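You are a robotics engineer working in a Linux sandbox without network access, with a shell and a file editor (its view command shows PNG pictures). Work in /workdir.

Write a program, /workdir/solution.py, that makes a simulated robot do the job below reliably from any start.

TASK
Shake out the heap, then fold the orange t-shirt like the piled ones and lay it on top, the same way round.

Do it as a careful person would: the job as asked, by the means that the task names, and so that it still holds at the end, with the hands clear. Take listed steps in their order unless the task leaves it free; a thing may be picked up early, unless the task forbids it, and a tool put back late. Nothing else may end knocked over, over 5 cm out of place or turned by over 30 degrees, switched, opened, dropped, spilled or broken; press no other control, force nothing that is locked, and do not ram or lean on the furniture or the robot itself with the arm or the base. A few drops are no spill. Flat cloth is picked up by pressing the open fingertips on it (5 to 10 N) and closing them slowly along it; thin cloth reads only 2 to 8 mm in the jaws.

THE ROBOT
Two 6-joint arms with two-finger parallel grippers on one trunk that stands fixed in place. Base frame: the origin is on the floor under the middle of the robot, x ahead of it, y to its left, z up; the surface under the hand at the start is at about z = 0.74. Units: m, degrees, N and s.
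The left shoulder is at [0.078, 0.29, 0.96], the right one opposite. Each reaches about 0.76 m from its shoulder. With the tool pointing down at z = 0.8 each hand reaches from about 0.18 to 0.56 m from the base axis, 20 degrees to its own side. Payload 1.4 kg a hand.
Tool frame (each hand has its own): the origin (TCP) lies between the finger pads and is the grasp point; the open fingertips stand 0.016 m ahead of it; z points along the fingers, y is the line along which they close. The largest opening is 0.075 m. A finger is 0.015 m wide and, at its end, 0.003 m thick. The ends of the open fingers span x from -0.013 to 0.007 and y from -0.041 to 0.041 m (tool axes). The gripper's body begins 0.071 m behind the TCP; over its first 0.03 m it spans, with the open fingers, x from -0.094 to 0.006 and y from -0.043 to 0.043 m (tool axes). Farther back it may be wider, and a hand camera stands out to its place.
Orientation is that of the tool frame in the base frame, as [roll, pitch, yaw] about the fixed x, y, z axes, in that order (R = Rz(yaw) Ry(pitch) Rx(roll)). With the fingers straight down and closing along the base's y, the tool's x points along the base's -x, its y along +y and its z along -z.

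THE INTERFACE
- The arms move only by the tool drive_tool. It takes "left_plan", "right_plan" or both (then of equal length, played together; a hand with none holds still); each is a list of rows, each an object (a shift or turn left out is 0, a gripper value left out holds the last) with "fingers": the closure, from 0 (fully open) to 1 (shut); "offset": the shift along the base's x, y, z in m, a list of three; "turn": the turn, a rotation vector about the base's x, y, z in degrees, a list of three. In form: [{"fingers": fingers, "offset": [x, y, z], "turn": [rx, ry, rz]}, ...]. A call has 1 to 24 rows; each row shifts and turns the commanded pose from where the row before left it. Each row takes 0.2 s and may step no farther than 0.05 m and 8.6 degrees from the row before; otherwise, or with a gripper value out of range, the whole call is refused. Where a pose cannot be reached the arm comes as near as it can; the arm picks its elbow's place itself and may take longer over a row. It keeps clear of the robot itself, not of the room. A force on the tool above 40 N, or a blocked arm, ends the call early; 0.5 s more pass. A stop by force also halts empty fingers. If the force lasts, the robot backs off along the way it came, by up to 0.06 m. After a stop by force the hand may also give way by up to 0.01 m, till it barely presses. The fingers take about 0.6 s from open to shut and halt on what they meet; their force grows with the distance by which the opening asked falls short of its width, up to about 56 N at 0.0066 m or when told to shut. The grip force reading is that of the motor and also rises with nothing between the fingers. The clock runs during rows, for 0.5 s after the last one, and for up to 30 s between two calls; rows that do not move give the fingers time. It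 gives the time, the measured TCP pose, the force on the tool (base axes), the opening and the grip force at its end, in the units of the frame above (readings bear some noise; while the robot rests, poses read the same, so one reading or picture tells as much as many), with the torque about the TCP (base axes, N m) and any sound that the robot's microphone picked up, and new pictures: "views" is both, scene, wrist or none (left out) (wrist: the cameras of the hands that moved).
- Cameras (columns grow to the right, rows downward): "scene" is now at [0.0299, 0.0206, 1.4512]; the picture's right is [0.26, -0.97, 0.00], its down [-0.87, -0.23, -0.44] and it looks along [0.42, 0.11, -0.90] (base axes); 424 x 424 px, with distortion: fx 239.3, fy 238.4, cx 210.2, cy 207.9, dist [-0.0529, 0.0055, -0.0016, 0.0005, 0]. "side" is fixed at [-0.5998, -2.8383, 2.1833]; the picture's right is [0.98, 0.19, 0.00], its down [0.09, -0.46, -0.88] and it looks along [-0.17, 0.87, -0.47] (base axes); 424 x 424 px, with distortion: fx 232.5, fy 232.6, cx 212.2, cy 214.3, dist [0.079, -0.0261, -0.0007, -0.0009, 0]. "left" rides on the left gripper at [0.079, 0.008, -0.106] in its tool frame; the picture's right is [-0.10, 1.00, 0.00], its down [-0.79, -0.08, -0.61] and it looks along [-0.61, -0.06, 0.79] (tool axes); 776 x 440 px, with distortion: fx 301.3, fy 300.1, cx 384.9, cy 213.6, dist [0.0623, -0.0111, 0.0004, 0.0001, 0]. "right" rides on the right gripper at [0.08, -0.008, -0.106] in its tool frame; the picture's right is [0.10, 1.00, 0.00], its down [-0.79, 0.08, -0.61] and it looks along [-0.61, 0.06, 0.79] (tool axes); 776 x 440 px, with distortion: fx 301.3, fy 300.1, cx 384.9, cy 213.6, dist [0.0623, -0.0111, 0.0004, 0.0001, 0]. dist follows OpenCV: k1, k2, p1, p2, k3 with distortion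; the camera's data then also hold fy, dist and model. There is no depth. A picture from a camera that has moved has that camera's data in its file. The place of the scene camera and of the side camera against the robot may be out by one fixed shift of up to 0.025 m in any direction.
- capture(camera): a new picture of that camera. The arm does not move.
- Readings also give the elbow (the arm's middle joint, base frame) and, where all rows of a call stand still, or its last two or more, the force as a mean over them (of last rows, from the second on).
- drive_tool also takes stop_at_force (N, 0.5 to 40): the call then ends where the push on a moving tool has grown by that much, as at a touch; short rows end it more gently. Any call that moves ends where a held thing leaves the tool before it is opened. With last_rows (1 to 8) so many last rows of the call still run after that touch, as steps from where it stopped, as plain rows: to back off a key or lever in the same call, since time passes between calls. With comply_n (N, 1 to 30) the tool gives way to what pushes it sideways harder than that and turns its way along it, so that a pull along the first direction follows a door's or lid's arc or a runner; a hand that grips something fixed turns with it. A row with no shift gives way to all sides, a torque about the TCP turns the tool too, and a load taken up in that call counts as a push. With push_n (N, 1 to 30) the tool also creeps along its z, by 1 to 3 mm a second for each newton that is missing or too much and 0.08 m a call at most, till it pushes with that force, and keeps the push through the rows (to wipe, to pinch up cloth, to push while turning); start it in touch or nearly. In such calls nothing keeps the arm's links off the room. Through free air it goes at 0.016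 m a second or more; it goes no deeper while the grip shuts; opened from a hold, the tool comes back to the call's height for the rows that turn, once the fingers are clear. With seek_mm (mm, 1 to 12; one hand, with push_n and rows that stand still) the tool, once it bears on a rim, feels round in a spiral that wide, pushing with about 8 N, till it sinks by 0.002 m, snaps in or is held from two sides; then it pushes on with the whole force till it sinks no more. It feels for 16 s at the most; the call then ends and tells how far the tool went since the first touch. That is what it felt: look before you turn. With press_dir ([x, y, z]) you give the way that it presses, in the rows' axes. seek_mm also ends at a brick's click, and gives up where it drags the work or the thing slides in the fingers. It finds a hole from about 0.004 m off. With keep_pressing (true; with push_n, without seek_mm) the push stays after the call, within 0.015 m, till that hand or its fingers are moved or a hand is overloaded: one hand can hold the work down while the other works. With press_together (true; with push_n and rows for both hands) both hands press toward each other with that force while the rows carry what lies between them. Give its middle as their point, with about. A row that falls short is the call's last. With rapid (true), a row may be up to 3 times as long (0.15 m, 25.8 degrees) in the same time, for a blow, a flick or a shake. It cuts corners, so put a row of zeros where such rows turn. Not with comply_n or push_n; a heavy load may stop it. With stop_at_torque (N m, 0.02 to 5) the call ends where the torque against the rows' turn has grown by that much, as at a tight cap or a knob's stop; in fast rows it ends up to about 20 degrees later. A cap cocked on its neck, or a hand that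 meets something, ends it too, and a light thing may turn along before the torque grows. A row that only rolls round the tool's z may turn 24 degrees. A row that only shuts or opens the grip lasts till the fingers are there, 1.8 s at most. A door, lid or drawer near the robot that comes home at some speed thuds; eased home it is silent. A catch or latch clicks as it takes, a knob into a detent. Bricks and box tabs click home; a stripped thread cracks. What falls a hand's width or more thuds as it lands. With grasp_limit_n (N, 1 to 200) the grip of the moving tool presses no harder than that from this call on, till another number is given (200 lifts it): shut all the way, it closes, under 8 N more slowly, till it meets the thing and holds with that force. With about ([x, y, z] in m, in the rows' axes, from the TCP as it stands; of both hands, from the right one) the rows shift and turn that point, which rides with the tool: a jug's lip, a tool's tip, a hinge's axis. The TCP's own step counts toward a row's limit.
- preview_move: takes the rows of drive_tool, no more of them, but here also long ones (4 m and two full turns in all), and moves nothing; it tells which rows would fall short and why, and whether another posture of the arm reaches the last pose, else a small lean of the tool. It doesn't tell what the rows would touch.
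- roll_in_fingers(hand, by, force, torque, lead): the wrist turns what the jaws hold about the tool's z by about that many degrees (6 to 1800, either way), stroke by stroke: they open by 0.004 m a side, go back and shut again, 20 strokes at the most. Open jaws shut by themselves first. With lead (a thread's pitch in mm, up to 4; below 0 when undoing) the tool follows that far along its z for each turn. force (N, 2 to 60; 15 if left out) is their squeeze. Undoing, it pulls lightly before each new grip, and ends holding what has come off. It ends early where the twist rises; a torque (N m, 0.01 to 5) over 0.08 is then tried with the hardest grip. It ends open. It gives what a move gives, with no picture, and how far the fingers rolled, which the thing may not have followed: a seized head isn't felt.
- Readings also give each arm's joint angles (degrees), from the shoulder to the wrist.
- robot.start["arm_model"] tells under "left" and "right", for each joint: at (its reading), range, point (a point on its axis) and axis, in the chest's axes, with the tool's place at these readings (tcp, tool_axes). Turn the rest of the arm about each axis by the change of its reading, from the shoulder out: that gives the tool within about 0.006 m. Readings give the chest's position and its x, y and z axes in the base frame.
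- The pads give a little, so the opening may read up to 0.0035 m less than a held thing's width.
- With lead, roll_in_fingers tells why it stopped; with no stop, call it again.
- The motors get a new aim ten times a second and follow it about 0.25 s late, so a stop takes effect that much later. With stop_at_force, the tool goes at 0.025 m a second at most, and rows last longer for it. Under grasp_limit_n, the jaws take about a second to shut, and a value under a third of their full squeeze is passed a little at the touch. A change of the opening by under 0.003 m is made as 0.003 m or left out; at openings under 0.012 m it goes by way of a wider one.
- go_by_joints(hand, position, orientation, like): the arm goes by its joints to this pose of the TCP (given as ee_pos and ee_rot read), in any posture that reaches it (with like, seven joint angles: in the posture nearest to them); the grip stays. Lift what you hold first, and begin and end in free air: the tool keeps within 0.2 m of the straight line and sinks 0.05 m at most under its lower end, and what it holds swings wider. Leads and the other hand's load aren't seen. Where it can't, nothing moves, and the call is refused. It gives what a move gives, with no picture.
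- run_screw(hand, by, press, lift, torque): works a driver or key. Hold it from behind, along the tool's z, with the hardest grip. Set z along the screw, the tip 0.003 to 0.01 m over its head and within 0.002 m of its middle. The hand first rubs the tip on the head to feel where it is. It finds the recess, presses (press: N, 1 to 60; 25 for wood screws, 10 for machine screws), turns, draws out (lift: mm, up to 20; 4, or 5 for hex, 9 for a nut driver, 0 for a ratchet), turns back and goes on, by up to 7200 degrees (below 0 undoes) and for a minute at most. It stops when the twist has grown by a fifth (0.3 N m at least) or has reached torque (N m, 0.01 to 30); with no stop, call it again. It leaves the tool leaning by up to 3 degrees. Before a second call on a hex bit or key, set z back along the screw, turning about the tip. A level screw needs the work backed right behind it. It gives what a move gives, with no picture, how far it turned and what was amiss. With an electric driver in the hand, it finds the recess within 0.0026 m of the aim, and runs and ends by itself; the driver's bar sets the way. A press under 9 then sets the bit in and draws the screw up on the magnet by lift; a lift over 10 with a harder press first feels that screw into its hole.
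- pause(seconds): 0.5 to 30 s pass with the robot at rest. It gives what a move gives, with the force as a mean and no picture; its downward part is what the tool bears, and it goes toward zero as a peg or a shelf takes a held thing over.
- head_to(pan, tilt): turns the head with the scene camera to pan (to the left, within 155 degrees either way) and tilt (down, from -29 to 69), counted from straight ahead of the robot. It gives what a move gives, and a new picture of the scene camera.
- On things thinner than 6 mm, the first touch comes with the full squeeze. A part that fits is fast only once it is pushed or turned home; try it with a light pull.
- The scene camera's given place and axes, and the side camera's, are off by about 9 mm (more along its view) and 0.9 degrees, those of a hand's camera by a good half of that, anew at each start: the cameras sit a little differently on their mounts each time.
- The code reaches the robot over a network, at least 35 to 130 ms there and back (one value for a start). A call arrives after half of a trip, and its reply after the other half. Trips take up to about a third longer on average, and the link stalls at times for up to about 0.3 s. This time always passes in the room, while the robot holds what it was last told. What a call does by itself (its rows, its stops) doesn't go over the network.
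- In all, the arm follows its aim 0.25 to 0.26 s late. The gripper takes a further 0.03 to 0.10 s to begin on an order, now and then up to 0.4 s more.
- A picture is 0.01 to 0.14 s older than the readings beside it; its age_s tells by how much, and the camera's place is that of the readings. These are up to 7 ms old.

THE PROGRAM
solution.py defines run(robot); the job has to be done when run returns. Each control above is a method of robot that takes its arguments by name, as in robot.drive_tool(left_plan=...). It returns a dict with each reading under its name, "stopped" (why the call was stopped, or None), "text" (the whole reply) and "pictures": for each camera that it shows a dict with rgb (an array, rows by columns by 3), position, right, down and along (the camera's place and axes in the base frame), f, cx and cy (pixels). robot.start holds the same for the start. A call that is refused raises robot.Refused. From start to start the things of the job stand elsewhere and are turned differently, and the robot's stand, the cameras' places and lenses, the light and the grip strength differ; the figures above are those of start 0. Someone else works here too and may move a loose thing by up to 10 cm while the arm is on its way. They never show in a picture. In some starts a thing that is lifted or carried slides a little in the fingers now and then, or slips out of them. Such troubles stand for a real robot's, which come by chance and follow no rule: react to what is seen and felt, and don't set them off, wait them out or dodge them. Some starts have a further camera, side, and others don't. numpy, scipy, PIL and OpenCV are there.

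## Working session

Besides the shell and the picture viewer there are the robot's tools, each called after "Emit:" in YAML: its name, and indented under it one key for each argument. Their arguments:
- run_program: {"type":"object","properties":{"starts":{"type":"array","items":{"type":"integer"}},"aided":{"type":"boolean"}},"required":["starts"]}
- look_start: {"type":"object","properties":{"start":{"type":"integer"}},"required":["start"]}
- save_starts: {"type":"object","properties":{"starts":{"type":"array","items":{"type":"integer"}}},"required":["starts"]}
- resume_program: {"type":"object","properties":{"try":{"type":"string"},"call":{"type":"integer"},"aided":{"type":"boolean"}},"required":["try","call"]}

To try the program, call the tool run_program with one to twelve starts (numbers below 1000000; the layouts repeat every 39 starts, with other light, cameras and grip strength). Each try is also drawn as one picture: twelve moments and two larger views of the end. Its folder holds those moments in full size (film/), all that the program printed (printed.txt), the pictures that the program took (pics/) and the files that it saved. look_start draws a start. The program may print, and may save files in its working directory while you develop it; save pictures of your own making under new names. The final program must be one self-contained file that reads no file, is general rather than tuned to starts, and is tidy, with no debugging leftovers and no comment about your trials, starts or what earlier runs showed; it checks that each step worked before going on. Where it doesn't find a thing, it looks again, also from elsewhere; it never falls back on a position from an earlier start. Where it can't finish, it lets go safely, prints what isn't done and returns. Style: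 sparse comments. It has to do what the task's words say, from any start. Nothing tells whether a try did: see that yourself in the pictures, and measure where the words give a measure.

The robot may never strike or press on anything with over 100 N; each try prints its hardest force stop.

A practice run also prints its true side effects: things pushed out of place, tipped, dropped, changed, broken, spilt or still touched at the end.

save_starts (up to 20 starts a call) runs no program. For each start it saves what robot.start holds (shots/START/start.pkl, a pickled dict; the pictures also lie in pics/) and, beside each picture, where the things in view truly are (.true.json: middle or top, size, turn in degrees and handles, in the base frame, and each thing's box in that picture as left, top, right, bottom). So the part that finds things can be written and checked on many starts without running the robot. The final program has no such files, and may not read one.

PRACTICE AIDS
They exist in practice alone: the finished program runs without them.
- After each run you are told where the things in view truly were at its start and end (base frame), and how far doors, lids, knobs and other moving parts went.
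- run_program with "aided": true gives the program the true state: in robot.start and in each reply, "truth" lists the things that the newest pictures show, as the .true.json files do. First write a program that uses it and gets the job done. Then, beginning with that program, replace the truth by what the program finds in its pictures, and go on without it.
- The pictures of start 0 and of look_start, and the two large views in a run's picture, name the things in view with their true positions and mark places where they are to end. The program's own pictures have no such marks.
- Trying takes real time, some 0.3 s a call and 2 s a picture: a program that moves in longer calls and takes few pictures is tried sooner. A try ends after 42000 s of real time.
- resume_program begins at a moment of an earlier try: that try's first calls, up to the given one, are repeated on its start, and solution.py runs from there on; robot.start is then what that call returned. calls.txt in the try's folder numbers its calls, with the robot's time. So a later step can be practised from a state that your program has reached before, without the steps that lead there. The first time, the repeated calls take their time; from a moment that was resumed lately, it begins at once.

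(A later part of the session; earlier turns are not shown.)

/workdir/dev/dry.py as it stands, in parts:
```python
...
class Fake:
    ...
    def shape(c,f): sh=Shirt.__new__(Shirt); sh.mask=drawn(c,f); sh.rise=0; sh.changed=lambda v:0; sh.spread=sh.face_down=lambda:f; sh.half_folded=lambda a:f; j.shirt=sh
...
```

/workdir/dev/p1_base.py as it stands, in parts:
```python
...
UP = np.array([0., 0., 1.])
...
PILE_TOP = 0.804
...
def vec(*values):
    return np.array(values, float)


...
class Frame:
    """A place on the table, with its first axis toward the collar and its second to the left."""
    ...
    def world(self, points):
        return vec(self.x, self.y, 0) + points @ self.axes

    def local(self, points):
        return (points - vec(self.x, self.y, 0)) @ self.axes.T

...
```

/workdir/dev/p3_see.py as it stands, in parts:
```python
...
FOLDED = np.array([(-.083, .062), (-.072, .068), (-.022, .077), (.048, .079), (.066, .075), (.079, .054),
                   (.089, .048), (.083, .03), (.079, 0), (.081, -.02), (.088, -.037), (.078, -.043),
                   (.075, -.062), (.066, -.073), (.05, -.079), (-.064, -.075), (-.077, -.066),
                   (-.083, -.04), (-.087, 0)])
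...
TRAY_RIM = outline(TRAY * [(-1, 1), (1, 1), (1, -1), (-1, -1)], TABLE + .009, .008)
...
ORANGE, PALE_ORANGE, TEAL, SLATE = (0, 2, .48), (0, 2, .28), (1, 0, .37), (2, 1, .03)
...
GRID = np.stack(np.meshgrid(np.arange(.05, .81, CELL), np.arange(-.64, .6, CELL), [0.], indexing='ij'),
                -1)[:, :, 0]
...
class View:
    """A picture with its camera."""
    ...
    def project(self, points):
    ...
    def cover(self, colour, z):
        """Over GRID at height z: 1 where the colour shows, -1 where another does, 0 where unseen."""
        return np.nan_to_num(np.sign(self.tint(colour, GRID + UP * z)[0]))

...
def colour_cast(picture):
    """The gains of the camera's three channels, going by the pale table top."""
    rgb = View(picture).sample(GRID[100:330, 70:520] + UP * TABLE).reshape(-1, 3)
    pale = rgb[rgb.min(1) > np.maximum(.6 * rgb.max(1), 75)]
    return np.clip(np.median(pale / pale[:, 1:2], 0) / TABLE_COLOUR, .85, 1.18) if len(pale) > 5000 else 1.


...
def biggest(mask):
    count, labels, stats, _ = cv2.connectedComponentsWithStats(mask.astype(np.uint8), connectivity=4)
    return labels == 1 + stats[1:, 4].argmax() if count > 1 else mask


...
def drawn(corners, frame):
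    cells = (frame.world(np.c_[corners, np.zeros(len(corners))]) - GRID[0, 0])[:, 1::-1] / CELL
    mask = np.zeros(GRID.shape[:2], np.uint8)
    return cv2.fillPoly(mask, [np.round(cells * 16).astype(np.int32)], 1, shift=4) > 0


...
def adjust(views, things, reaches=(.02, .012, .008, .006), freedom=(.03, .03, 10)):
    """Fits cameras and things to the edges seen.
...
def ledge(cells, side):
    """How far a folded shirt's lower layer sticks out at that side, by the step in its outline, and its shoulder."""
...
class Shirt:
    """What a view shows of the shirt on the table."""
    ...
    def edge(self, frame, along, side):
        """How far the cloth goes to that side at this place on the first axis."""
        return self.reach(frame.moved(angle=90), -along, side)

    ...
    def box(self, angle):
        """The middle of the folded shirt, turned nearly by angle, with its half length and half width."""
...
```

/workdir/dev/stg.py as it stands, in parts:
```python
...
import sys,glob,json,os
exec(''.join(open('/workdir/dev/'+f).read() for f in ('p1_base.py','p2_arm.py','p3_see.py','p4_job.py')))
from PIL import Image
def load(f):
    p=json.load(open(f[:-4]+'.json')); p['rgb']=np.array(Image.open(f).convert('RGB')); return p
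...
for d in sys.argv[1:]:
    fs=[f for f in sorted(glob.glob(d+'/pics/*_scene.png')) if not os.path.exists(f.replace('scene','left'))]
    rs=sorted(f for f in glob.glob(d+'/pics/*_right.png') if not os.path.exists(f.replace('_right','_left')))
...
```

View /workdir/m.png

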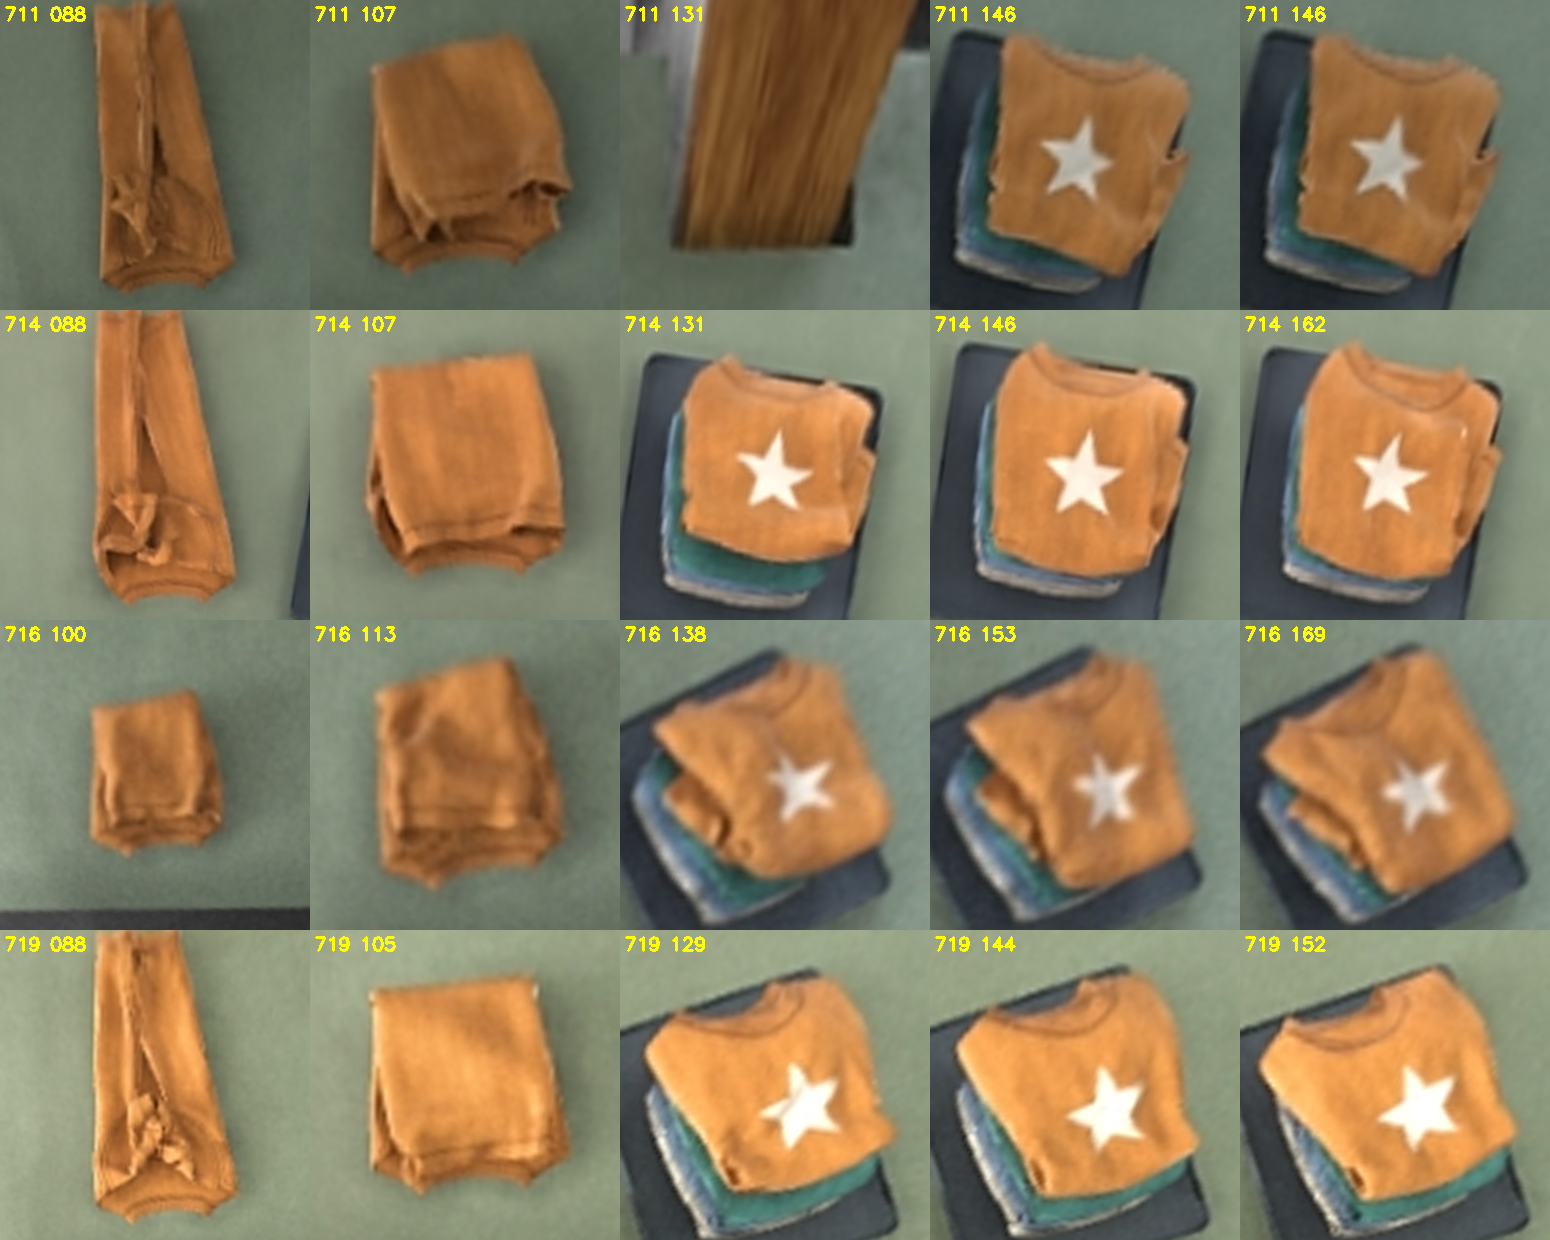

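```bash
cd /workdir && grep -n "over, laid" -A2 dev/p4_0*.py | grep -v "arms.carry" | cut -c1-190 | tail -60; grep -n "def unclasp" -A22 dev/p2_arm.py; grep -n "def gather" -A22 dev/p2_arm.py; grep -n "def wedge" -A16 dev/p2_arm.py; grep -n "^def ledge" -A22 dev/p3_see.py; grep -n "^class HandCamera" -A50 dev/p3_see.py; grep -n "def arrange" -A30 dev/p2_arm.py
```

```text
dev/p4_052.py:320:        over, laid = (self.aims(rolled(strip.moved(-length + P['hem']), FLOOR + z, half, 50, 112, P['hem_pitch']))
dev/p4_052.py-321-                      for z, half in ((P['over'], P['narrow']), (.04, P['spread'])))
--
dev/p4_054.py:355:        over, laid = (self.aims(flanking(strip.moved(.046 - length), FLOOR + height, half, 15, 50, 112))
dev/p4_054.py-356-                      for height, half in ((.065, .018), (.04, .043)))
--
dev/p4_058.py:373:        over, laid = (self.aims(flanking(strip.moved(.046 - length), FLOOR + height, half, 15, 50, 112))
dev/p4_058.py-374-                      for height, half in ((.065, .018), (.04, .043)))
--
dev/p4_059.py:385:        over, laid = (self.aims(flanking(strip.moved(.046 - length), FLOOR + height, half, 15, 50, 112))
dev/p4_059.py-386-                      for height, half in ((.065, .018), (.04, .043)))
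--
dev/p4_060.py:387:        over, laid = (self.aims(flanking(strip.moved(.046 - length), FLOOR + height, half, 15, 50, 112))
dev/p4_060.py-388-                      for height, half in ((.065, .018), (.04, .043)))
--
dev/p4_061.py:391:        over, laid = (self.aims(flanking(strip.moved(.046 - length), FLOOR + height, half, 15, 50, 112))
dev/p4_061.py-392-                      for height, half in ((.065, .018), (.04, .043)))
--
dev/p4_062.py:392:        over, laid = (self.aims(flanking(strip.moved(.046 - length), FLOOR + height, half, 15, 50, 112))
dev/p4_062.py-393-                      for height, half in ((.065, .018), (.04, .043)))
--
dev/p4_063.py:393:        over, laid = (self.aims(flanking(strip.moved(.046 - length), FLOOR + height, half, 15, 50, 112))
dev/p4_063.py-394-                      for height, half in ((.065, .018), (.04, .043)))
--
dev/p4_064.py:400:        over, laid = (self.aims(flanking(strip.moved(.046 - length), FLOOR + height, half, 15, 50, 112))
dev/p4_064.py-401-                      for height, half in ((.065, .018), (.04, .043)))
--
dev/p4_065.py:400:        over, laid = (self.aims(flanking(strip.moved(.046 - length), FLOOR + height, half, 15, 50, 112))
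dev/p4_065.py-401-                      for height, half in ((.065, .018), (.04, .043)))
--
dev/p4_066.py:403:        over, laid = (self.aims(flanking(strip.moved(.046 - length, .004), FLOOR + height, half, 15, 50, 112))
dev/p4_066.py-404-                      for height, half in ((.065, .018), (.04, .043)))
--
dev/p4_068.py:404:        over, laid = (self.aims(flanking(strip.moved(.046 - length, .004), FLOOR + height, half, 15, 50, 112))
dev/p4_068.py-405-                      for height, half in ((.065, .018), (.04, .043)))
--
dev/p4_069.py:405:        over, laid = (self.aims(flanking(strip.moved(.046 - length, .004), FLOOR + height, half, 15, 50, 112))
dev/p4_069.py-406-                      for height, half in ((.065, .018), (.04, .043)))
--
dev/p4_070.py:405:        over, laid = (self.aims(flanking(strip.moved(.046 - length, .004), FLOOR + height, half, 15, 50, 112))
dev/p4_070.py-406-                      for height, half in ((.065, .018), (.04, .043)))
--
dev/p4_071.py:406:        over, laid = (self.aims(flanking(strip.moved(.046 - length, .004), FLOOR + height, half, 15, 50, 112))
dev/p4_071.py-407-                      for height, half in ((.065, .018), (.04, .043)))
--
dev/p4_072.py:407:        over, laid = (self.aims(flanking(strip.moved(.046 - length, .004), FLOOR + height, half, 15, 50, 112))
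dev/p4_072.py-408-                      for height, half in ((.065, .018), (.04, .043)))
--
dev/p4_076.py:429:        over, laid = (self.aims(flanking(strip.moved(.046 - length, .004), FLOOR + height, half, 15, 50, 112))
dev/p4_076.py-430-                      for height, half in ((.065, .018), (.04, .043)))
--
dev/p4_093.py:437:        over, laid = (self.aims(flanking(strip.moved(.046 - length, .004), FLOOR + height, half, 15, 50, 112))
dev/p4_093.py-438-                      for height, half in ((.065, .018), (.04, .043)))
--
dev/p4_094.py:437:        over, laid = (self.aims(flanking(strip.moved(.046 - length, .004), FLOOR + height, half, 15, 50, 112))
dev/p4_094.py-438-                      for height, half in ((.065, .018), (.04, .043)))
306:    def unclasp(self, way):
307-        """Opens tilted jaws and draws them off the cloth's end along the way."""
308-        self.play([self.aim] * 2, openings=[.032])
309-        self.go(*self.chain(shifted(self.aim, way)), speed=.06)
310-        self.go(*self.chain(*(shifted(parted(self.aim, .5 * rise), UP * rise) for rise in (.03, .06, .1))), speed=.15)
299:    def gather(self, start, end, opening):
300-        """Shuts tilted jaws while their lower fingertips slide along the table from start to end."""
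301-        openings = [*np.linspace(opening, .015, 8)[1:], 0, 0]
302-        self.play([jaws(shifted(start, {hand: (end[hand][0] - start[hand][0]) * (opening - width) / (opening - .01)
303-                                        for hand in HANDS}), width) for width in np.maximum(openings, .01)],
304-                  openings=openings)
305-
306-    def unclasp(self, way):
307-        """Opens tilted jaws and draws them off the cloth's end along the way."""
308-        self.play([self.aim] * 2, openings=[.032])
309-        self.go(*self.chain(shifted(self.aim, way)), speed=.06)
310-        self.go(*self.chain(*(shifted(parted(self.aim, .5 * rise), UP * rise) for rise in (.03, .06, .1))), speed=.15)
289:    def wedge(self, end, opening):
290-        """Slides the lower fingertips of tilted jaws under the cloth to the end, and returns their poses."""
291-        for _ in range(4):
292-            if self.go(jaws(end, opening), speed=.025, stop_at_force=22):
293-                return end
294-            stuck = max(HANDS, key=lambda hand: np.linalg.norm(jaws(end, opening)[hand][0] - self.aim[hand][0]))
295-            end = {**end, **shifted({stuck: end[stuck]}, UP * .0015)}
296-            self.go({stuck: shifted(parted(self.aim, .004), UP * .004)[stuck]})
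297-        raise Missed('the fingers could not get under the shirt')
298-
299-    def gather(self, start, end, opening):
300-        """Shuts tilted jaws while their lower fingertips slide along the table from start to end."""
301-        openings = [*np.linspace(opening, .015, 8)[1:], 0, 0]
302-        self.play([jaws(shifted(start, {hand: (end[hand][0] - start[hand][0]) * (opening - width) / (opening - .01)
303-                                        for hand in HANDS}), width) for width in np.maximum(openings, .01)],
304-                  openings=openings)
305-
269:def ledge(cells, side):
270-    """How far a folded shirt's lower layer sticks out at that side, by the step in its outline, and its shoulder."""
271-    along, across, _ = (cells * (1, side, 0)).T
272-    stations = along[across > 0].max(initial=0) - np.linspace(.115, .015, 21)
273-    edge = np.array([across[np.abs(along - station) < .0025].max(initial=0) for station in stations])
274-    steps = edge[:-6] - edge[4:-2] - 2 * np.maximum(edge[4:-2] - edge[6:], 0)
275-    return steps.max(initial=0), vec(stations[-4], side * edge[-3])
276-
277-
278-class Shirt:
279-    """What a view shows of the shirt on the table."""
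280-
281-    def __init__(self, view):
282-        # The smaller its outline, the more layers it has and the higher its edges lie.
283-        area = island(view.cover(ORANGE, TABLE + .007) > 0).sum() * CELL ** 2
284-        self.view, self.rise = view, .013 if area < .035 else .005 if area < .056 else 0
285-        self.cloth = island(view.cover(ORANGE, TABLE + .007 + self.rise) > 0)
286-        self.mask = binary_fill_holes(self.cloth)
287-        self.area = self.mask.sum() * CELL ** 2
288-        star = biggest(self.mask & ~self.cloth)
289-        self.star = GRID[star].mean(0) if .0009 < star.sum() * CELL ** 2 < .004 else None
290-
291-    def state(self, angle):
123:class HandCamera:
124-    """A hand's camera, set right on its mount by the open fingertips that it shows."""
125-
126-    def __init__(self, picture, tip, attitude, opening):
127-        view, ends, seen = View(picture), self.ends(tip, attitude, opening), []
128-        for column, row in view.project(ends).round().astype(int):
129-            patch = view.rgb[row - 45:row + 45, column - 35:column + 35]
130-            behind, finger = np.median(patch[:8].reshape(-1, 3), 0), patch[-8:].reshape(-1, 3)
131-            finger = finger[np.argsort(finger.sum(1))[:100]].mean(0)
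132-            dark = biggest((patch - (behind + finger) / 2) @ (behind - finger) < 0)
133-            top = dark.any(1).argmax()
134-            seen.append([column - 35 + np.nonzero(dark[top:top + 3])[1].mean(), row - 45 + top] if top
135-                        else [np.nan] * 2)
136-        self.shift, self.cast = np.zeros(3), colour_cast(picture)
137-        if np.isfinite(seen).all():
138-            fit = least_squares(lambda x: np.r_[(view.project(ends - attitude @ x * .005) - seen).ravel(), x],
139-                                np.zeros(3))
140-            if fit.cost < 15:
141-                self.shift = fit.x * .005
142-
143-    @staticmethod
144-    def ends(tip, attitude, opening):
145-        return tip + np.outer([-1, 1], attitude[:, 1] * (opening / 2 + .0025)) + attitude[:, 0] * .004
146-
147-    def view(self, picture, tip, attitude, opening):
148-        """The picture's view, with the gripper blanked."""
149-        view = View(picture, self.cast)
150-        view.position += attitude @ self.shift
151-        rows, columns = np.indices(view.rgb.shape[:2])
152-        flare = 1.3 if opening > .02 else .85
153-        for (column, row), outward in zip(view.project(self.ends(tip, attitude, opening)), (-1, 1)):
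154-            down, out = rows - row + 8, (columns - column) * outward
155-            view.rgb[(down > 120) | (down > 0) & (out > -12 - .15 * down) & (out < 10 + flare * down)] = np.nan
156-        return view
157-
158-
159-def biggest(mask):
160-    count, labels, stats, _ = cv2.connectedComponentsWithStats(mask.astype(np.uint8), connectivity=4)
161-    return labels == 1 + stats[1:, 4].argmax() if count > 1 else mask
162-
163-
164-def island(mask):
165-    """The biggest patch that does not run out over the border, as woodwork and floor do."""
166-    _, labels = cv2.connectedComponents(np.pad(mask, 1, constant_values=True).astype(np.uint8), connectivity=4)
167-    return biggest(mask & (labels != labels[0, 0])[1:-1, 1:-1])
168-
169-
170-def drawn(corners, frame):
171-    cells = (frame.world(np.c_[corners, np.zeros(len(corners))]) - GRID[0, 0])[:, 1::-1] / CELL
172-    mask = np.zeros(GRID.shape[:2], np.uint8)
173-    return cv2.fillPoly(mask, [np.round(cells * 16).astype(np.int32)], 1, shift=4) > 0
163:    def arrange(self, wish, *others, level=False, before=None):
164-        """Keeps the fingertips where wished and turns the hands so that the arms get there, and to the others.
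165-
166-        Level keeps the slope of the jaws. Given the poses before, the hands stay near them.
167-        """
168-        options = [attitudes(hand, [poses[hand][0] for poses in (wish, *others)], attitude, self.pile, level, before)
169-                   for hand, (_, attitude) in wish.items()]
170-        total = options[0][0]
171-        if len(wish) == 2:
172-            apart = np.min(list(map(gaps, options[0][2], options[1][2])), 0)
173-            total = total[:, None] + options[1][0] + 2e5 * np.maximum(.036 - apart, 0)
174-        picks = np.unravel_index(total.argmin(), total.shape)
175-        return {hand: (wish[hand][0], option[1][i]) for hand, option, i in zip(wish, options, picks)}
176-
177-    def chain(self, *wishes):
178-        """Arranges one wish after the other, from where the hands are."""
179-        ways = [self.aim]
180-        for wish in wishes:
181-            ways.append(self.arrange(wish, before=ways[-1]))
182-        return ways[1:]
183-
184-    def play(self, steps, openings=None, views=None, **options):
185-        """Runs one row a step and returns whether all were done."""
186-        for first in range(0, len(steps), 24):
187-            plans = {hand + '_plan': [] for hand in steps[0]}
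188-            for i, step in enumerate(steps[first:first + 24], first):
189-                for hand, (tip, attitude) in step.items():
190-                    tip0, attitude0 = self.aim[hand]
191-                    row = {'offset': (tip - tip0 - TIP * (attitude - attitude0)[:, 2]).tolist(),
192-                           'turn': turn_between(attitude0, attitude).tolist()}
193-                    if openings is not None:
```

```bash
cd /workdir && python3 -c "
from PIL import Image
import numpy as np, json, glob
fs=['118_start719/pics/142_right','118_start719/pics/150_right','118_start716/pics/151_right','118_start718/pics/'+sorted(glob.glob('runs/118_start718/pics/*_right.png'))[-1].split('/')[-1][:-4]]
T=[np.array(Image.open('runs/'+f+'.png').convert('RGB')) for f in fs]
Image.fromarray(np.vstack([np.hstack(T[:2]),np.hstack(T[2:])])).save('m2.png')
for d in sorted(glob.glob('runs/11[78]_start*')):
    f=sorted(glob.glob(d+'/pics/*_right.json'))[-1]; j=json.load(open(f)); print(d[-3:],np.round(j['position'],3),np.round(j['along'],2))
"
```

```text
699 [ 0.305 -0.288  1.105] [ 0.61  0.44 -0.67]
700 [ 0.3   -0.256  1.104] [ 0.72  0.11 -0.68]
701 [ 0.25  -0.382  1.101] [ 0.73  0.09 -0.68]
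702 [ 0.297 -0.406  1.105] [ 0.74 -0.   -0.68]
703 [ 0.32  -0.443  1.112] [ 0.63  0.23 -0.74]
704 [ 0.308 -0.32   1.104] [ 0.67  0.31 -0.67]
705 [ 0.194 -0.296  1.103] [ 0.74  0.05 -0.68]
706 [ 0.296 -0.302  1.105] [ 0.7   0.24 -0.68]
707 [ 0.27  -0.321  1.107] [ 0.7  -0.21 -0.68]
708 [ 0.207 -0.274  1.107] [ 0.74  0.06 -0.67]
709 [ 0.263 -0.388  1.104] [ 0.68  0.26 -0.69]
710 [ 0.266 -0.196  1.107] [ 0.72 -0.04 -0.69]
711 [ 0.26  -0.29   1.106] [ 0.72 -0.1  -0.69]
712 [ 0.238 -0.265  1.101] [ 0.72  0.09 -0.68]
713 [ 0.361 -0.401  1.094] [ 0.78  0.08 -0.62]
714 [ 0.239 -0.166  1.108] [ 0.73 -0.05 -0.68]
715 [ 0.206 -0.364  1.105] [ 0.62  0.39 -0.68]
716 [ 0.265 -0.444  1.121] [ 0.58  0.2  -0.79]
717 [ 0.258 -0.244  1.104] [ 0.7  -0.2  -0.68]
718 [ 0.232 -0.191  1.105] [ 0.73 -0.13 -0.67]
719 [ 0.221 -0.404  1.119] [ 0.59  0.14 -0.79]
720 [ 0.274 -0.306  1.109] [ 0.72  0.18 -0.67]
721 [ 0.286 -0.321  1.104] [ 0.73 -0.06 -0.68]
722 [ 0.254 -0.344  1.107] [ 0.75  0.04 -0.66]
```

View /workdir/m2.png

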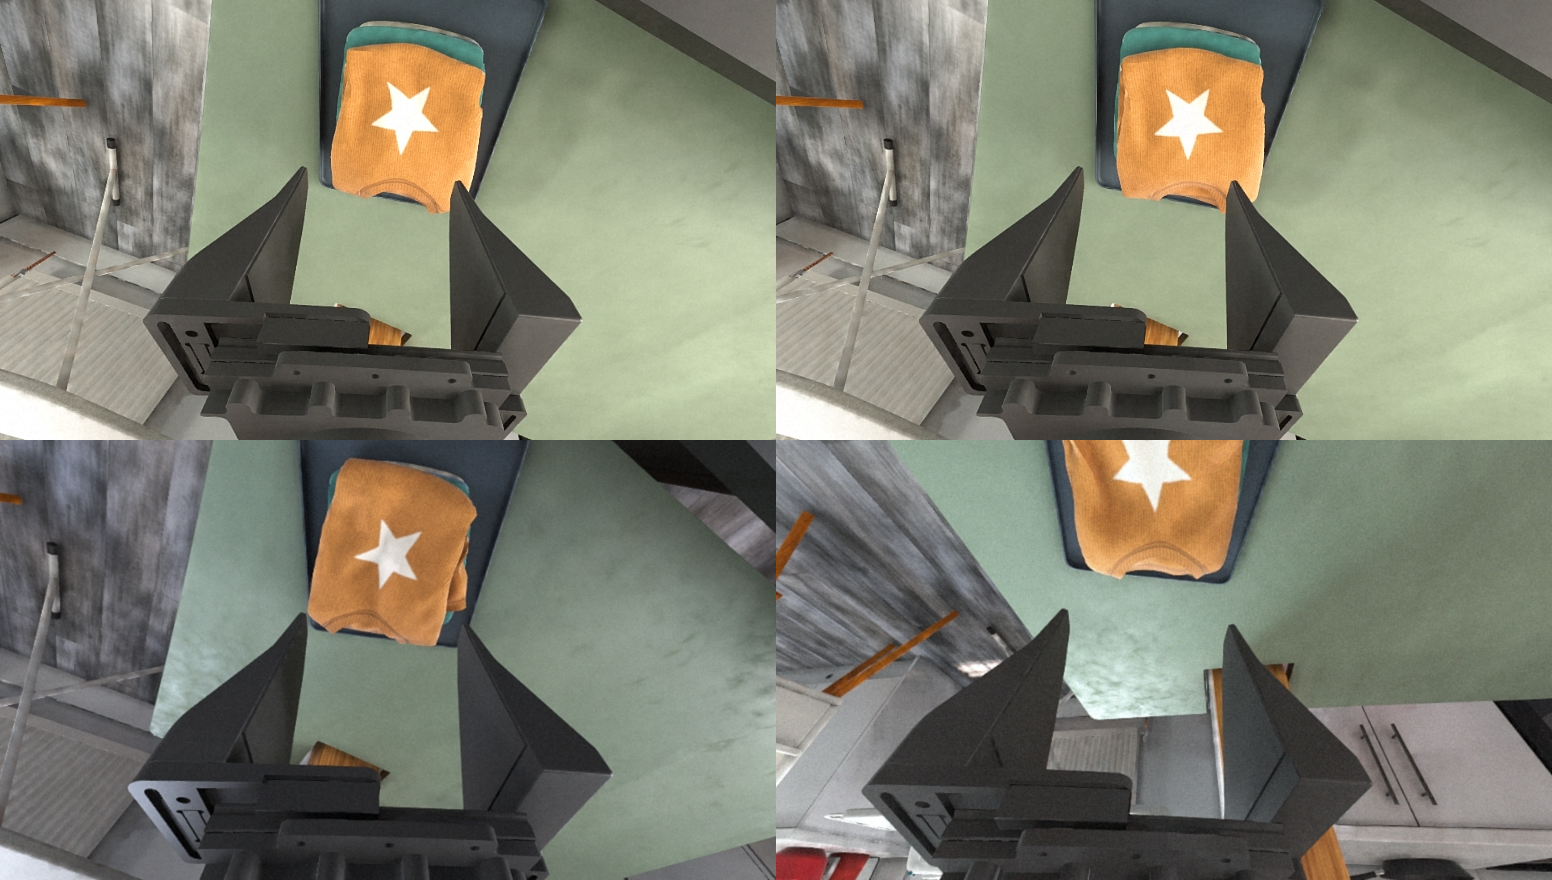

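```bash
cd /workdir && cat > dev/hm2.py <<'EOF'
# hm2.py dirs : the packet on the table, rectified
import sys,glob,json,os
exec(''.join(open('/workdir/dev/'+f).read() for f in ('p1_base.py','p2_arm.py','p3_see.py','p4_job.py')))
from PIL import Image
def load(f):
    p=json.load(open(f[:-4]+'.json')); p['rgb']=np.array(Image.open(f).convert('RGB')); return p
T=[]
for d in sys.argv[1:]:
    fs=[f for f in sorted(glob.glob(d+'/pics/*_scene.png')) if not os.path.exists(f.replace('scene','left'))]
    rs=sorted(f for f in glob.glob(d+'/pics/*_right.png') if not os.path.exists(f.replace('_right','_left')))
    k=max(i for i,f in enumerate(fs) if f<rs[0])
    p=load(fs[k-2]); v=View(p,colour_cast(p)); s=Shirt(v); fr,l,w=s.box(5); n=260; r=.115
    p0=load(fs[k-3]); s0=Shirt(View(p0,colour_cast(p0))); f0,l0,w0=s0.box(5)
    wd=lambda a: (s0.edge(f0,a,1)-s0.edge(f0,a,-1))*1e3
    print(d[-3:],'packet %.0f x %.0f'%(2e3*l,2e3*w),'strip %.0f widths sh %.0f mid %.0f hem %.0f'%(2e3*l0,wd(-l0+.04),wd(0),wd(l0-.025)))
    a,b=np.meshgrid(np.linspace(r,-r,n),np.linspace(r,-r,n),indexing='ij')
    im=cv2.remap(p['rgb'],v.project(fr.world(np.dstack([a,b,0*a+.765]))).astype(np.float32),None,cv2.INTER_CUBIC)
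    cv2.putText(im,d[-3:],(4,20),0,.6,(255,255,0),2); T.append(im)
while len(T)%6: T.append(T[0]*0)
Image.fromarray(np.vstack([np.hstack(T[i:i+6]) for i in range(0,len(T),6)])).save('/workdir/m.png')
EOF
python3 dev/hm2.py runs/11[78]_start*; grep -n "spread" dev/p4_052.py | head; grep -h "spread" runs/05[0-3]*/solution.py | grep -v "def \|shirt\|facing" | sort | uniq -c | cut -c1-220
python3 - <<'EOF'
exec(open('/workdir/dev/hm2.py').read().split("T=[]")[0])
for f in ('142','150'):
    q=load(f'/workdir/runs/118_start719/pics/{f}_right.png'); p=Frame(.324,-.377,18)
    for blank in (0,1):
        v=View(q,colour_cast(q)); rows,columns=np.indices(v.rgb.shape[:2])
        if blank:
            for (c,r),o in zip(((305,167),(458,181)),(-1,1)):
                down,out=rows-r+8,(columns-c)*o
                v.rgb[(down>120)|(down>0)&(out>-12-.15*down)&(out<10+1.3*down)]=np.nan
        v=adjust([(v,v.position+p.axes[0]*.08-UP*.12,vec(.006,.006,.003,3,3,3))],[(SLATE,TRAY_RIM,p)],(.03,.02,.012,.008,.006),0)[0][0]
        cells=p.local(GRID[biggest((v.cover(PALE_ORANGE,PILE_TOP+.008)>0)&drawn(1.6*FOLDED,p))])
        print(f,blank,[round(ledge(cells,s)[0]*1e3) for s in (1,-1)])
EOF
```

```text
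699 packet 176 x 152 strip 348 widths sh 157 mid 134 hem 105
700 packet 182 x 156 strip 342 widths sh 169 mid 135 hem 98
701 packet 185 x 157 strip 347 widths sh 168 mid 135 hem 99
702 packet 191 x 153 strip 351 widths sh 157 mid 134 hem 108
703 packet 181 x 161 strip 341 widths sh 169 mid 136 hem 109
704 packet 178 x 146 strip 346 widths sh 156 mid 127 hem 96
705 packet 174 x 144 strip 339 widths sh 153 mid 125 hem 92
706 packet 174 x 160 strip 344 widths sh 169 mid 141 hem 107
707 packet 184 x 157 strip 357 widths sh 168 mid 135 hem 101
708 packet 185 x 158 strip 350 widths sh 162 mid 138 hem 114
709 packet 178 x 152 strip 349 widths sh 166 mid 124 hem 102
710 packet 186 x 163 strip 341 widths sh 177 mid 136 hem 101
711 packet 195 x 161 strip 347 widths sh 160 mid 132 hem 105
712 packet 184 x 153 strip 347 widths sh 160 mid 131 hem 94
713 packet 186 x 149 strip 337 widths sh 166 mid 126 hem 96
714 packet 182 x 160 strip 356 widths sh 163 mid 138 hem 103
715 packet 183 x 152 strip 338 widths sh 164 mid 131 hem 99
716 packet 183 x 150 strip 183 widths sh 157 mid 150 hem 129
717 packet 189 x 153 strip 347 widths sh 161 mid 137 hem 112
718 packet 173 x 159 strip 350 widths sh 169 mid 134 hem 103
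719 packet 175 x 159 strip 346 widths sh 169 mid 139 hem 101
720 packet 180 x 154 strip 343 widths sh 161 mid 134 hem 112
721 packet 182 x 160 strip 342 widths sh 171 mid 136 hem 107
722 packet 183 x 164 strip 352 widths sh 162 mid 135 hem 102
8:P = dict({'in': .027}, outer=1.5, hem_grip=.018, off=.035, tips=.086, arch=.068, taut=.006, tilt=60, clasp=.02, clear=.165, far=.78, drop=.04, near=.42, touch=.065, pitch=62, roll=45, fold=.08, fold_hem=.053, short=.035, hem=.046, narrow=.018, spread=.043, over=.065, hem_pitch=15,
87:        arms, scene, shirt = self.arms, self.scene, self.shirt.spread()
98:                            [(ORANGE, FLAT_EDGES, self.shirt.spread()), (TEAL, PILE_EDGES, self.pile)],
206:        shirt = self.shirt.spread()
210:            shirt = self.shirt.spread()
321:                      for z, half in ((P['over'], P['narrow']), (.04, P['spread'])))
     13                       for z, half in ((P['over'], P['narrow']), (.04, P['spread'])))
     37         return ([view.moved(c * spread, pivot) for (view, pivot, spread), c in zip(views, cameras)],
     37     if sp: msg += ' spread %s ov %.3f hem %s' % (fs(sp), overlap(sh.mask, drawn(SHIRT, sp)), [round(float(sh.reach(sp, a, -1)), 3) for a in (.1, 0, -.1)])
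     37     views: (view, pivot, spread of its six errors); things: (colour, edges, frame).
     13 P = dict({'in': .027}, outer=1.5, hem_grip=.018, off=.035, tips=.086, arch=.068, taut=.006, tilt=60, clasp=.02, clear=.165, far=.78, drop=.04, near=.42, touch=.065, pitch=62, roll=45, fold=.08, fold_hem=.053, sho
     12 VARIANTS = [dict(), dict(narrow=.012, over=.07, spread=.04)]
142 0 [15, 2]
142 1 [28, 2]
150 0 [0, 1]
150 1 [42, 1]
```

View /workdir/m.png

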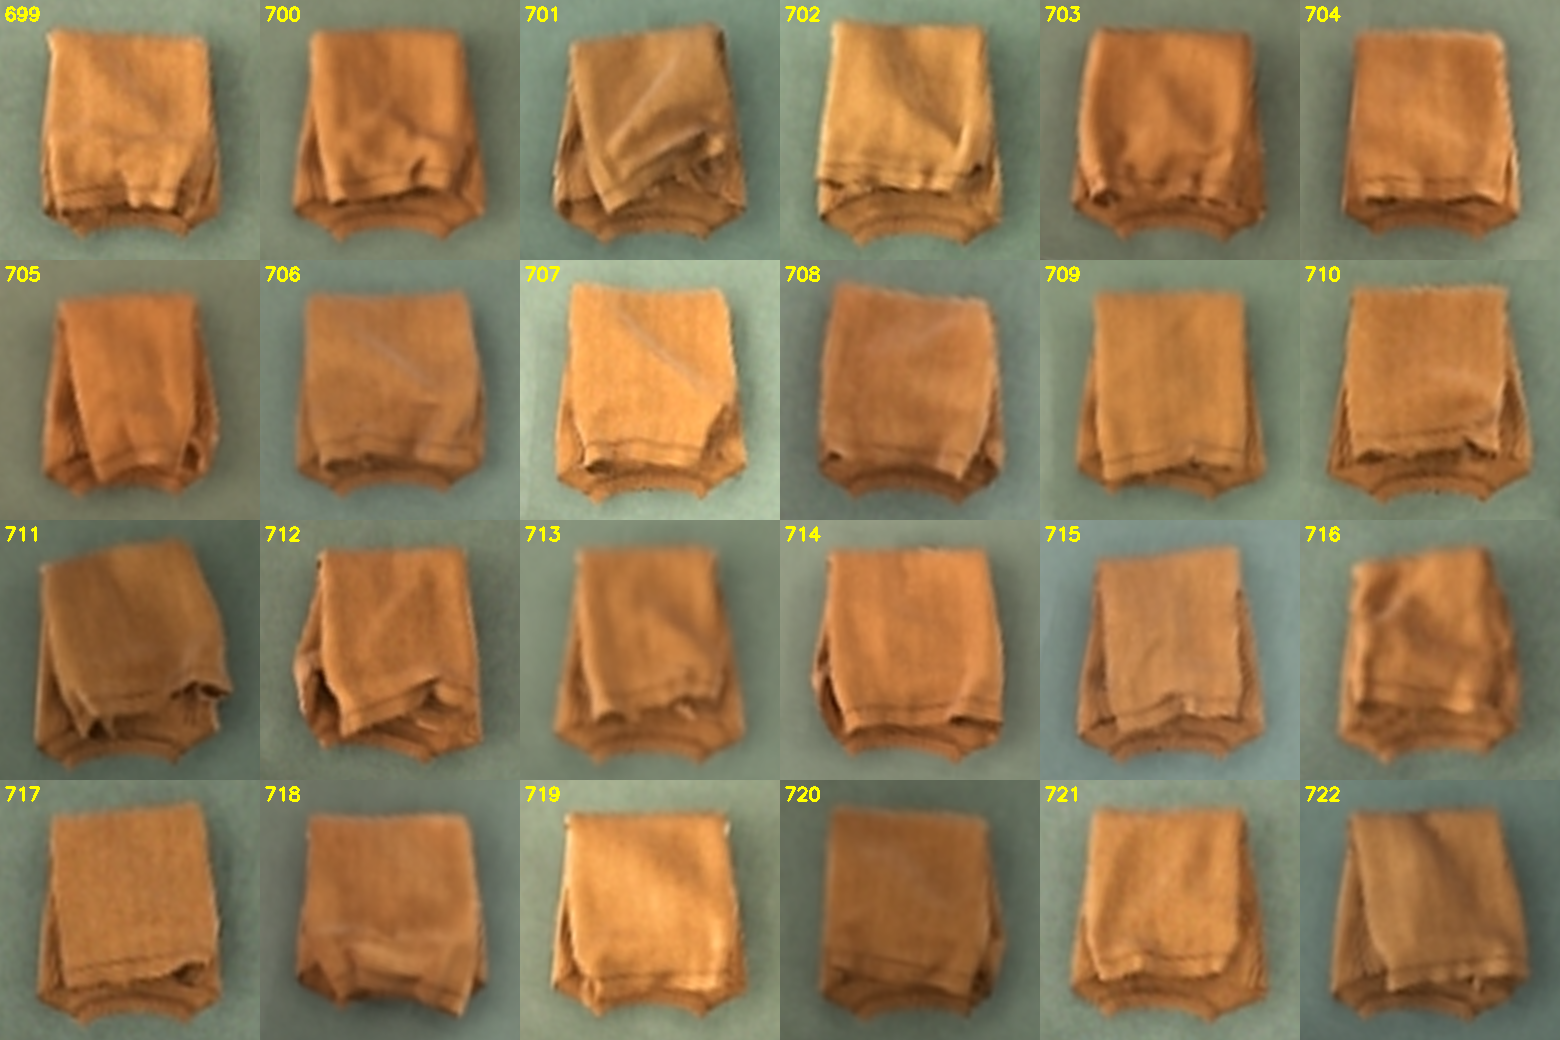

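```bash
cd /workdir; grep -l "laid, speed=.04, views\|arch(start, over.*views" runs/*/solution.py | sed 's/_start.*//' | uniq -c; sed -n 193,288p dev/p2_arm.py; sed -n 1,122p dev/p3_see.py; sed -n 70,92p runs/118_start711/calls.txt; ls runs/118_start711/film
```

```text
                    if openings is not None:
                        row['fingers'] = float(1 - openings[min(i, len(openings) - 1)] / .075)
                    plans[hand + '_plan'].append(row)
                    self.aim[hand] = tip, attitude
            if views and first + 24 >= len(steps):
                options['views'] = views
            self.reading = self.robot.drive_tool(**plans, **options)
            if self.reading['stopped'] or 'short by' in self.reading['text']:
                self.aim.update({hand: self.pose(hand) for hand in steps[0]})
                return False
        return True

    def route(self, ways, speed, rate=40):
        """Steps of one row each along the ways, at that speed and turning rate."""
        keys = [{hand: self.aim[hand] for hand in ways[0]}, *ways]
        turns = [{h: turn_between(a[h][1], b[h][1]) for h in b} for a, b in zip(keys, ways)]
        times = np.cumsum([0] + [
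            max(max(np.linalg.norm(b[h][0] - a[h][0]) / speed, np.linalg.norm(t[h]) / rate, 1e-6) for h in b)
            for a, b, t in zip(keys, ways, turns)])
        steps = []
        for now in np.linspace(0, times[-1], int(times[-1] / .2) + 2)[1:]:
            i = min(np.searchsorted(times, now), len(ways)) - 1
            share = (now - times[i]) / (times[i + 1] - times[i])
            steps.append({h: (tip + (ways[i][h][0] - tip) * share, turn(turns[i][h] * share) @ attitude)
                          for h, (tip, attitude) in keys[i].items()})
        return steps

    def go(self, *ways, speed=.2, rest=0, **options):
        steps = self.route(ways, speed)
        return self.play(steps + steps[-1:] * rest, **options)

    def travel(self, goal, **options):
        """Goes through free air by even turns of the joints."""
        for _ in range(3):
            ends = {h: (Posture(h, *self.aim[h]).joints, Posture(h, *goal[h]).joints) for h in goal}
            ways = [{h: pose_of(h, a + (b - a) * share) for h, (a, b) in ends.items()}
                    for share in np.linspace(0, 1, 13)[1:-1]]
            arrived = self.go(*ways, goal, speed=.235, **options)
            astray = [hand for hand in goal if np.linalg.norm(self.pose(hand)[0] - goal[hand][0]) > .016]
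            if arrived and not astray:
                return
            self.aim.update({hand: self.pose(hand) for hand in astray})
        raise Failed('the hands could not get to their place')

    def park(self, **options):
        self.travel(self.PARKED, **options)

    def carry(self, *ways, speed=.18, **options):
        """Follows the ways with cloth in both hands, and goes on after a mere hitch."""
        for _ in range(3):
            done = self.go(*ways, speed=speed, **options)
            if not all(self.holding()):
                raise Failed('the shirt slipped out of the fingers')
            if done:
                return
            distance = [sum(np.linalg.norm(way[h][0] - self.aim[h][0]) for h in HANDS) for way in ways]
            ways = ways[min(np.argmin(distance) + 1, len(ways) - 1):]
        if distance[-1] > .04:
            raise Failed('the hands could not carry the shirt on')

    def press(self, poses, force, **options):
        """Lowers the fingertips on to what lies under them, till they press with about that force."""
        poses = dict(poses)
        ways = [{hand: sunk(hand, pose, pose[0][2] + .012) for hand, pose in poses.items()}]
        for _ in range(4):
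            if not self.go(*ways, {hand: pressing(hand, *pose, force) for hand, pose in poses.items()},
                           speed=.025, rest=2, stop_at_force=25, **options):
                raise Missed('the hands could not get down to the shirt')
            excess = {hand: self.reading.get(hand + '_mean force', self.reading[hand + '_force'])[2] - force
                      for hand in poses}
            wrong = [hand for hand in poses if not -1.5 < excess[hand] < 8]
            if not wrong:
                return
            ways = []
            for hand in wrong:
                poses[hand] = sunk(hand, poses[hand], self.pose(hand)[0][2] - (.002 if excess[hand] < 0 else 0))

    def pinch(self, opening):
        """Closes the pressing fingertips along the cloth."""
        self.play([shifted(self.aim, UP * .0015 * (i % 2)) for i in range(7)],
                  openings=[*np.linspace(opening, .015, 6)[1:], 0])

    def ease(self):
        """Takes any pressure off the fingertips."""
        self.go({hand: (self.pose(hand)[0] + UP * .008, self.aim[hand][1]) for hand in HANDS}, speed=.05)

    def let_go(self):
        self.play([self.aim] * 2, openings=[.03])
        back = shifted(self.aim, {hand: -.04 * attitude[:, 2] for hand, (_, attitude) in self.aim.items()})
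        self.go(*self.chain(back, shifted(parted(back, .025), UP * .07)), speed=.1)

    def grounded(self, poses, opening):
        """Eases tilted jaws that press on the table, and returns the poses of their lower fingertips."""
        self.play([{hand: pressing(hand, *sunk(hand, pose, self.pose(hand)[0][2]), 2) for hand, pose in poses.items()}])
        return jaws(self.aim, -opening)

# ---------------------------------------------------------------- sight

def outline(corners, z, step=.005, closed=True):
    """Points along a line of (along, across) corners, and the normals on its left."""
    points, normals = [], []
    for a, b in zip(corners, np.roll(corners, -1, 0) if closed else corners[1:]):
        length = np.linalg.norm(b - a)
        count = max(1, int(length / step))
        points += [[*(a + (b - a) * (i + .5) / count), z] for i in range(count)]
        normals += [vec(a[1] - b[1], b[0] - a[0], 0) / length] * count
    return np.array(points), np.array(normals)


def joined(*outlines):
    return tuple(np.vstack(parts) for parts in zip(*outlines))


# The shirt's frame has its origin in the star on the chest.
HEM, NECK, COLLAR, HALF_WIDTH = -.219, .125, .141, .135
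HALF = [(HEM, .135), (-.015, .135), (-.03, .169), (.045, .216), (.103, .113), (.13, .056), (.141, .047),
        (.129, .025)]
SHIRT = np.array(HALF + [(NECK, 0)] + [(a, -b) for a, b in HALF[::-1]])
BACK = SHIRT * (-1, 1)
HALVED = np.maximum(BACK, (-1, -.08))
STAR = np.array([unit(36 * i)[:2] * (.016 if i % 2 else .04) for i in range(10)])
FOLDED = np.array([(-.083, .062), (-.072, .068), (-.022, .077), (.048, .079), (.066, .075), (.079, .054),
                   (.089, .048), (.083, .03), (.079, 0), (.081, -.02), (.088, -.037), (.078, -.043),
                   (.075, -.062), (.066, -.073), (.05, -.079), (-.064, -.075), (-.077, -.066),
                   (-.083, -.04), (-.087, 0)])
FLAT_EDGES = joined(outline(SHIRT, TABLE + .004), outline(STAR, TABLE + .007))
PILE_EDGES = outline(FOLDED, PILE_TOP - .01)
NEAR_EDGES = tuple(part[PILE_EDGES[0][:, 0] < -.065] for part in PILE_EDGES)
TRAY = vec(.129, .114)
TRAY_EDGES = outline(TRAY * [(.9, -1), (-1, -1), (-1, .9)], TABLE + .009, .008, closed=False)
TRAY_RIM = outline(TRAY * [(-1, 1), (1, 1), (1, -1), (-1, -1)], TABLE + .009, .008)
# A colour is its strong channel, its weak one and the least log ratio of the two.
ORANGE, PALE_ORANGE, TEAL, SLATE = (0, 2, .48), (0, 2, .28), (1, 0, .37), (2, 1, .03)
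TABLE_COLOUR = vec(.9, 1, .885)
CELL = .002
GRID = np.stack(np.meshgrid(np.arange(.05, .81, CELL), np.arange(-.64, .6, CELL), [0.], indexing='ij'),
                -1)[:, :, 0]
# The ways in which the shirt can lie.
HEAP, FACE_UP, FACE_DOWN, ONE_SIDE_IN, STRIP, PACKET, PILED = range(7)


class View:
    """A picture with its camera."""

    def __init__(self, picture, cast=1.):
        self.position = np.array(picture['position'], float)
        self.axes = np.array([picture[key] for key in ('right', 'down', 'along')], float).T
        self.focal = vec(picture['f'], picture.get('fy', picture['f']))
        self.centre = vec(picture['cx'], picture['cy'])
        self.lens = picture.get('dist', np.zeros(5))
        rgb = np.where(picture['rgb'] < 252, picture['rgb'] / cast, 255).clip(0, 255)
        self.rgb = cv2.GaussianBlur(rgb.astype(np.float32), (0, 0), .6) + 3

    def moved(self, change, pivot):
        view, rotation = copy.copy(self), turn(change[3:])
        view.position = pivot + rotation @ (self.position - pivot) + change[:3]
        view.axes = rotation @ self.axes
        return view

    def project(self, points):
        seen = (points - self.position) @ self.axes
        x, y = np.moveaxis(seen[..., :2] / np.maximum(seen[..., 2:], 1e-3), -1, 0)
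        k1, k2, p1, p2 = self.lens[:4]
        r = np.minimum(x * x + y * y, 3)
        gain = 1 + k1 * r + k2 * r * r
        return self.centre + self.focal * np.stack([x * gain + 2 * p1 * x * y + p2 * (r + 2 * x * x),
                                                    y * gain + 2 * p2 * x * y + p1 * (r + 2 * y * y)], -1)

    def sample(self, points):
        pixels = self.project(points).astype(np.float32)
        return cv2.remap(self.rgb, pixels, None, cv2.INTER_LINEAR, borderValue=(np.nan,) * 3)

    def tint(self, colour, points):
        """By how much the colour passes its test at the points, allowing for glare, and its chroma."""
        rgb = self.sample(points)
        strong, weak = rgb[..., colour[0]], rgb[..., colour[1]]
        return np.log(strong / weak) + np.clip(strong / 130 - 1.83, 0, 1) - colour[2], strong - weak

    def cover(self, colour, z):
        """Over GRID at height z: 1 where the colour shows, -1 where another does, 0 where unseen."""
        return np.nan_to_num(np.sign(self.tint(colour, GRID + UP * z)[0]))

    def hide(self, balls):
        """Blanks what these balls of an arm may cover."""
        hidden = np.zeros(self.rgb.shape[:2], np.uint8)
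        sizes = (RADII + .015) * self.focal[0] / ((balls - self.position) @ self.axes[:, 2])
        for centre, size in zip(self.project(balls), sizes):
            cv2.circle(hidden, centre.round().astype(int).tolist(), int(np.clip(size, 1, 200)), 1, -1)
        self.rgb[hidden > 0] = np.nan

    def ends(self, colour, points, normals, reach):
        """Where the colour ends along each normal: which were found, and how far out."""
        offsets = np.linspace(-reach, reach, 41)
        level, chroma = self.tint(colour, points[:, None] + normals[:, None] * offsets[:, None])
        width = int(np.clip(.05 / reach, 2, 8))
        crossing = (level[:, :-2 * width] > 0) & (level[:, 2 * width:] < 0)
        drop = np.where(crossing, np.nan_to_num(chroma[:, :-2 * width] - chroma[:, 2 * width:]), 0)
        middle = offsets[width:-width]
        best = middle[(drop * (1 - .5 * np.abs(middle) / reach)).argmax(1)]
        weight = np.maximum(drop, 0) ** 2 * (np.abs(middle - best[:, None]) < .004)
        return drop.max(1) > 12, (weight @ middle) / (weight.sum(1) + 1e-9)

    def edges(self, colour, points, normals, reach):
        """The same ends in the picture: which were found, their pixels, the pixel normals."""
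        found, offsets = self.ends(colour, points, normals, reach)
        spots = points + normals * offsets[:, None]
        pixels = self.project(spots)
        tangent = self.project(spots + np.cross(UP, normals) * 1e-3) - pixels
        return found, pixels[found], (tangent[:, ::-1] * vec(1, -1) / np.sqrt(dot(tangent, tangent)))[found]


def colour_cast(picture):
    """The gains of the camera's three channels, going by the pale table top."""
    rgb = View(picture).sample(GRID[100:330, 70:520] + UP * TABLE).reshape(-1, 3)
    pale = rgb[rgb.min(1) > np.maximum(.6 * rgb.max(1), 75)]
    return np.clip(np.median(pale / pale[:, 1:2], 0) / TABLE_COLOUR, .85, 1.18) if len(pale) > 5000 else 1.


70 187.9 s drive_tool
71 188.9 s drive_tool
72 192.5 s drive_tool
73 193.7 s drive_tool
74 196.9 s drive_tool
75 198.0 s drive_tool
76 201.2 s drive_tool
77 202.2 s drive_tool
78 203.7 s drive_tool
79 206.1 s drive_tool
80 211.6 s drive_tool
81 213.2 s drive_tool
82 214.4 s drive_tool
83 215.8 s drive_tool
84 217.7 s drive_tool
85 222.6 s drive_tool
86 222.7 s capture
87 226.9 s drive_tool
88 228.1 s drive_tool
89 231.9 s drive_tool
90 233.1 s drive_tool
91 236.5 s drive_tool
92 237.4 s drive_tool
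00_0s.png
01_19s.png
02_38s.png
03_62s.png
04_84s.png
05_104s.png
06_128s.png
07_144s.png
08_183s.png
09_223s.png
10_276s.png
11_300s.png
```

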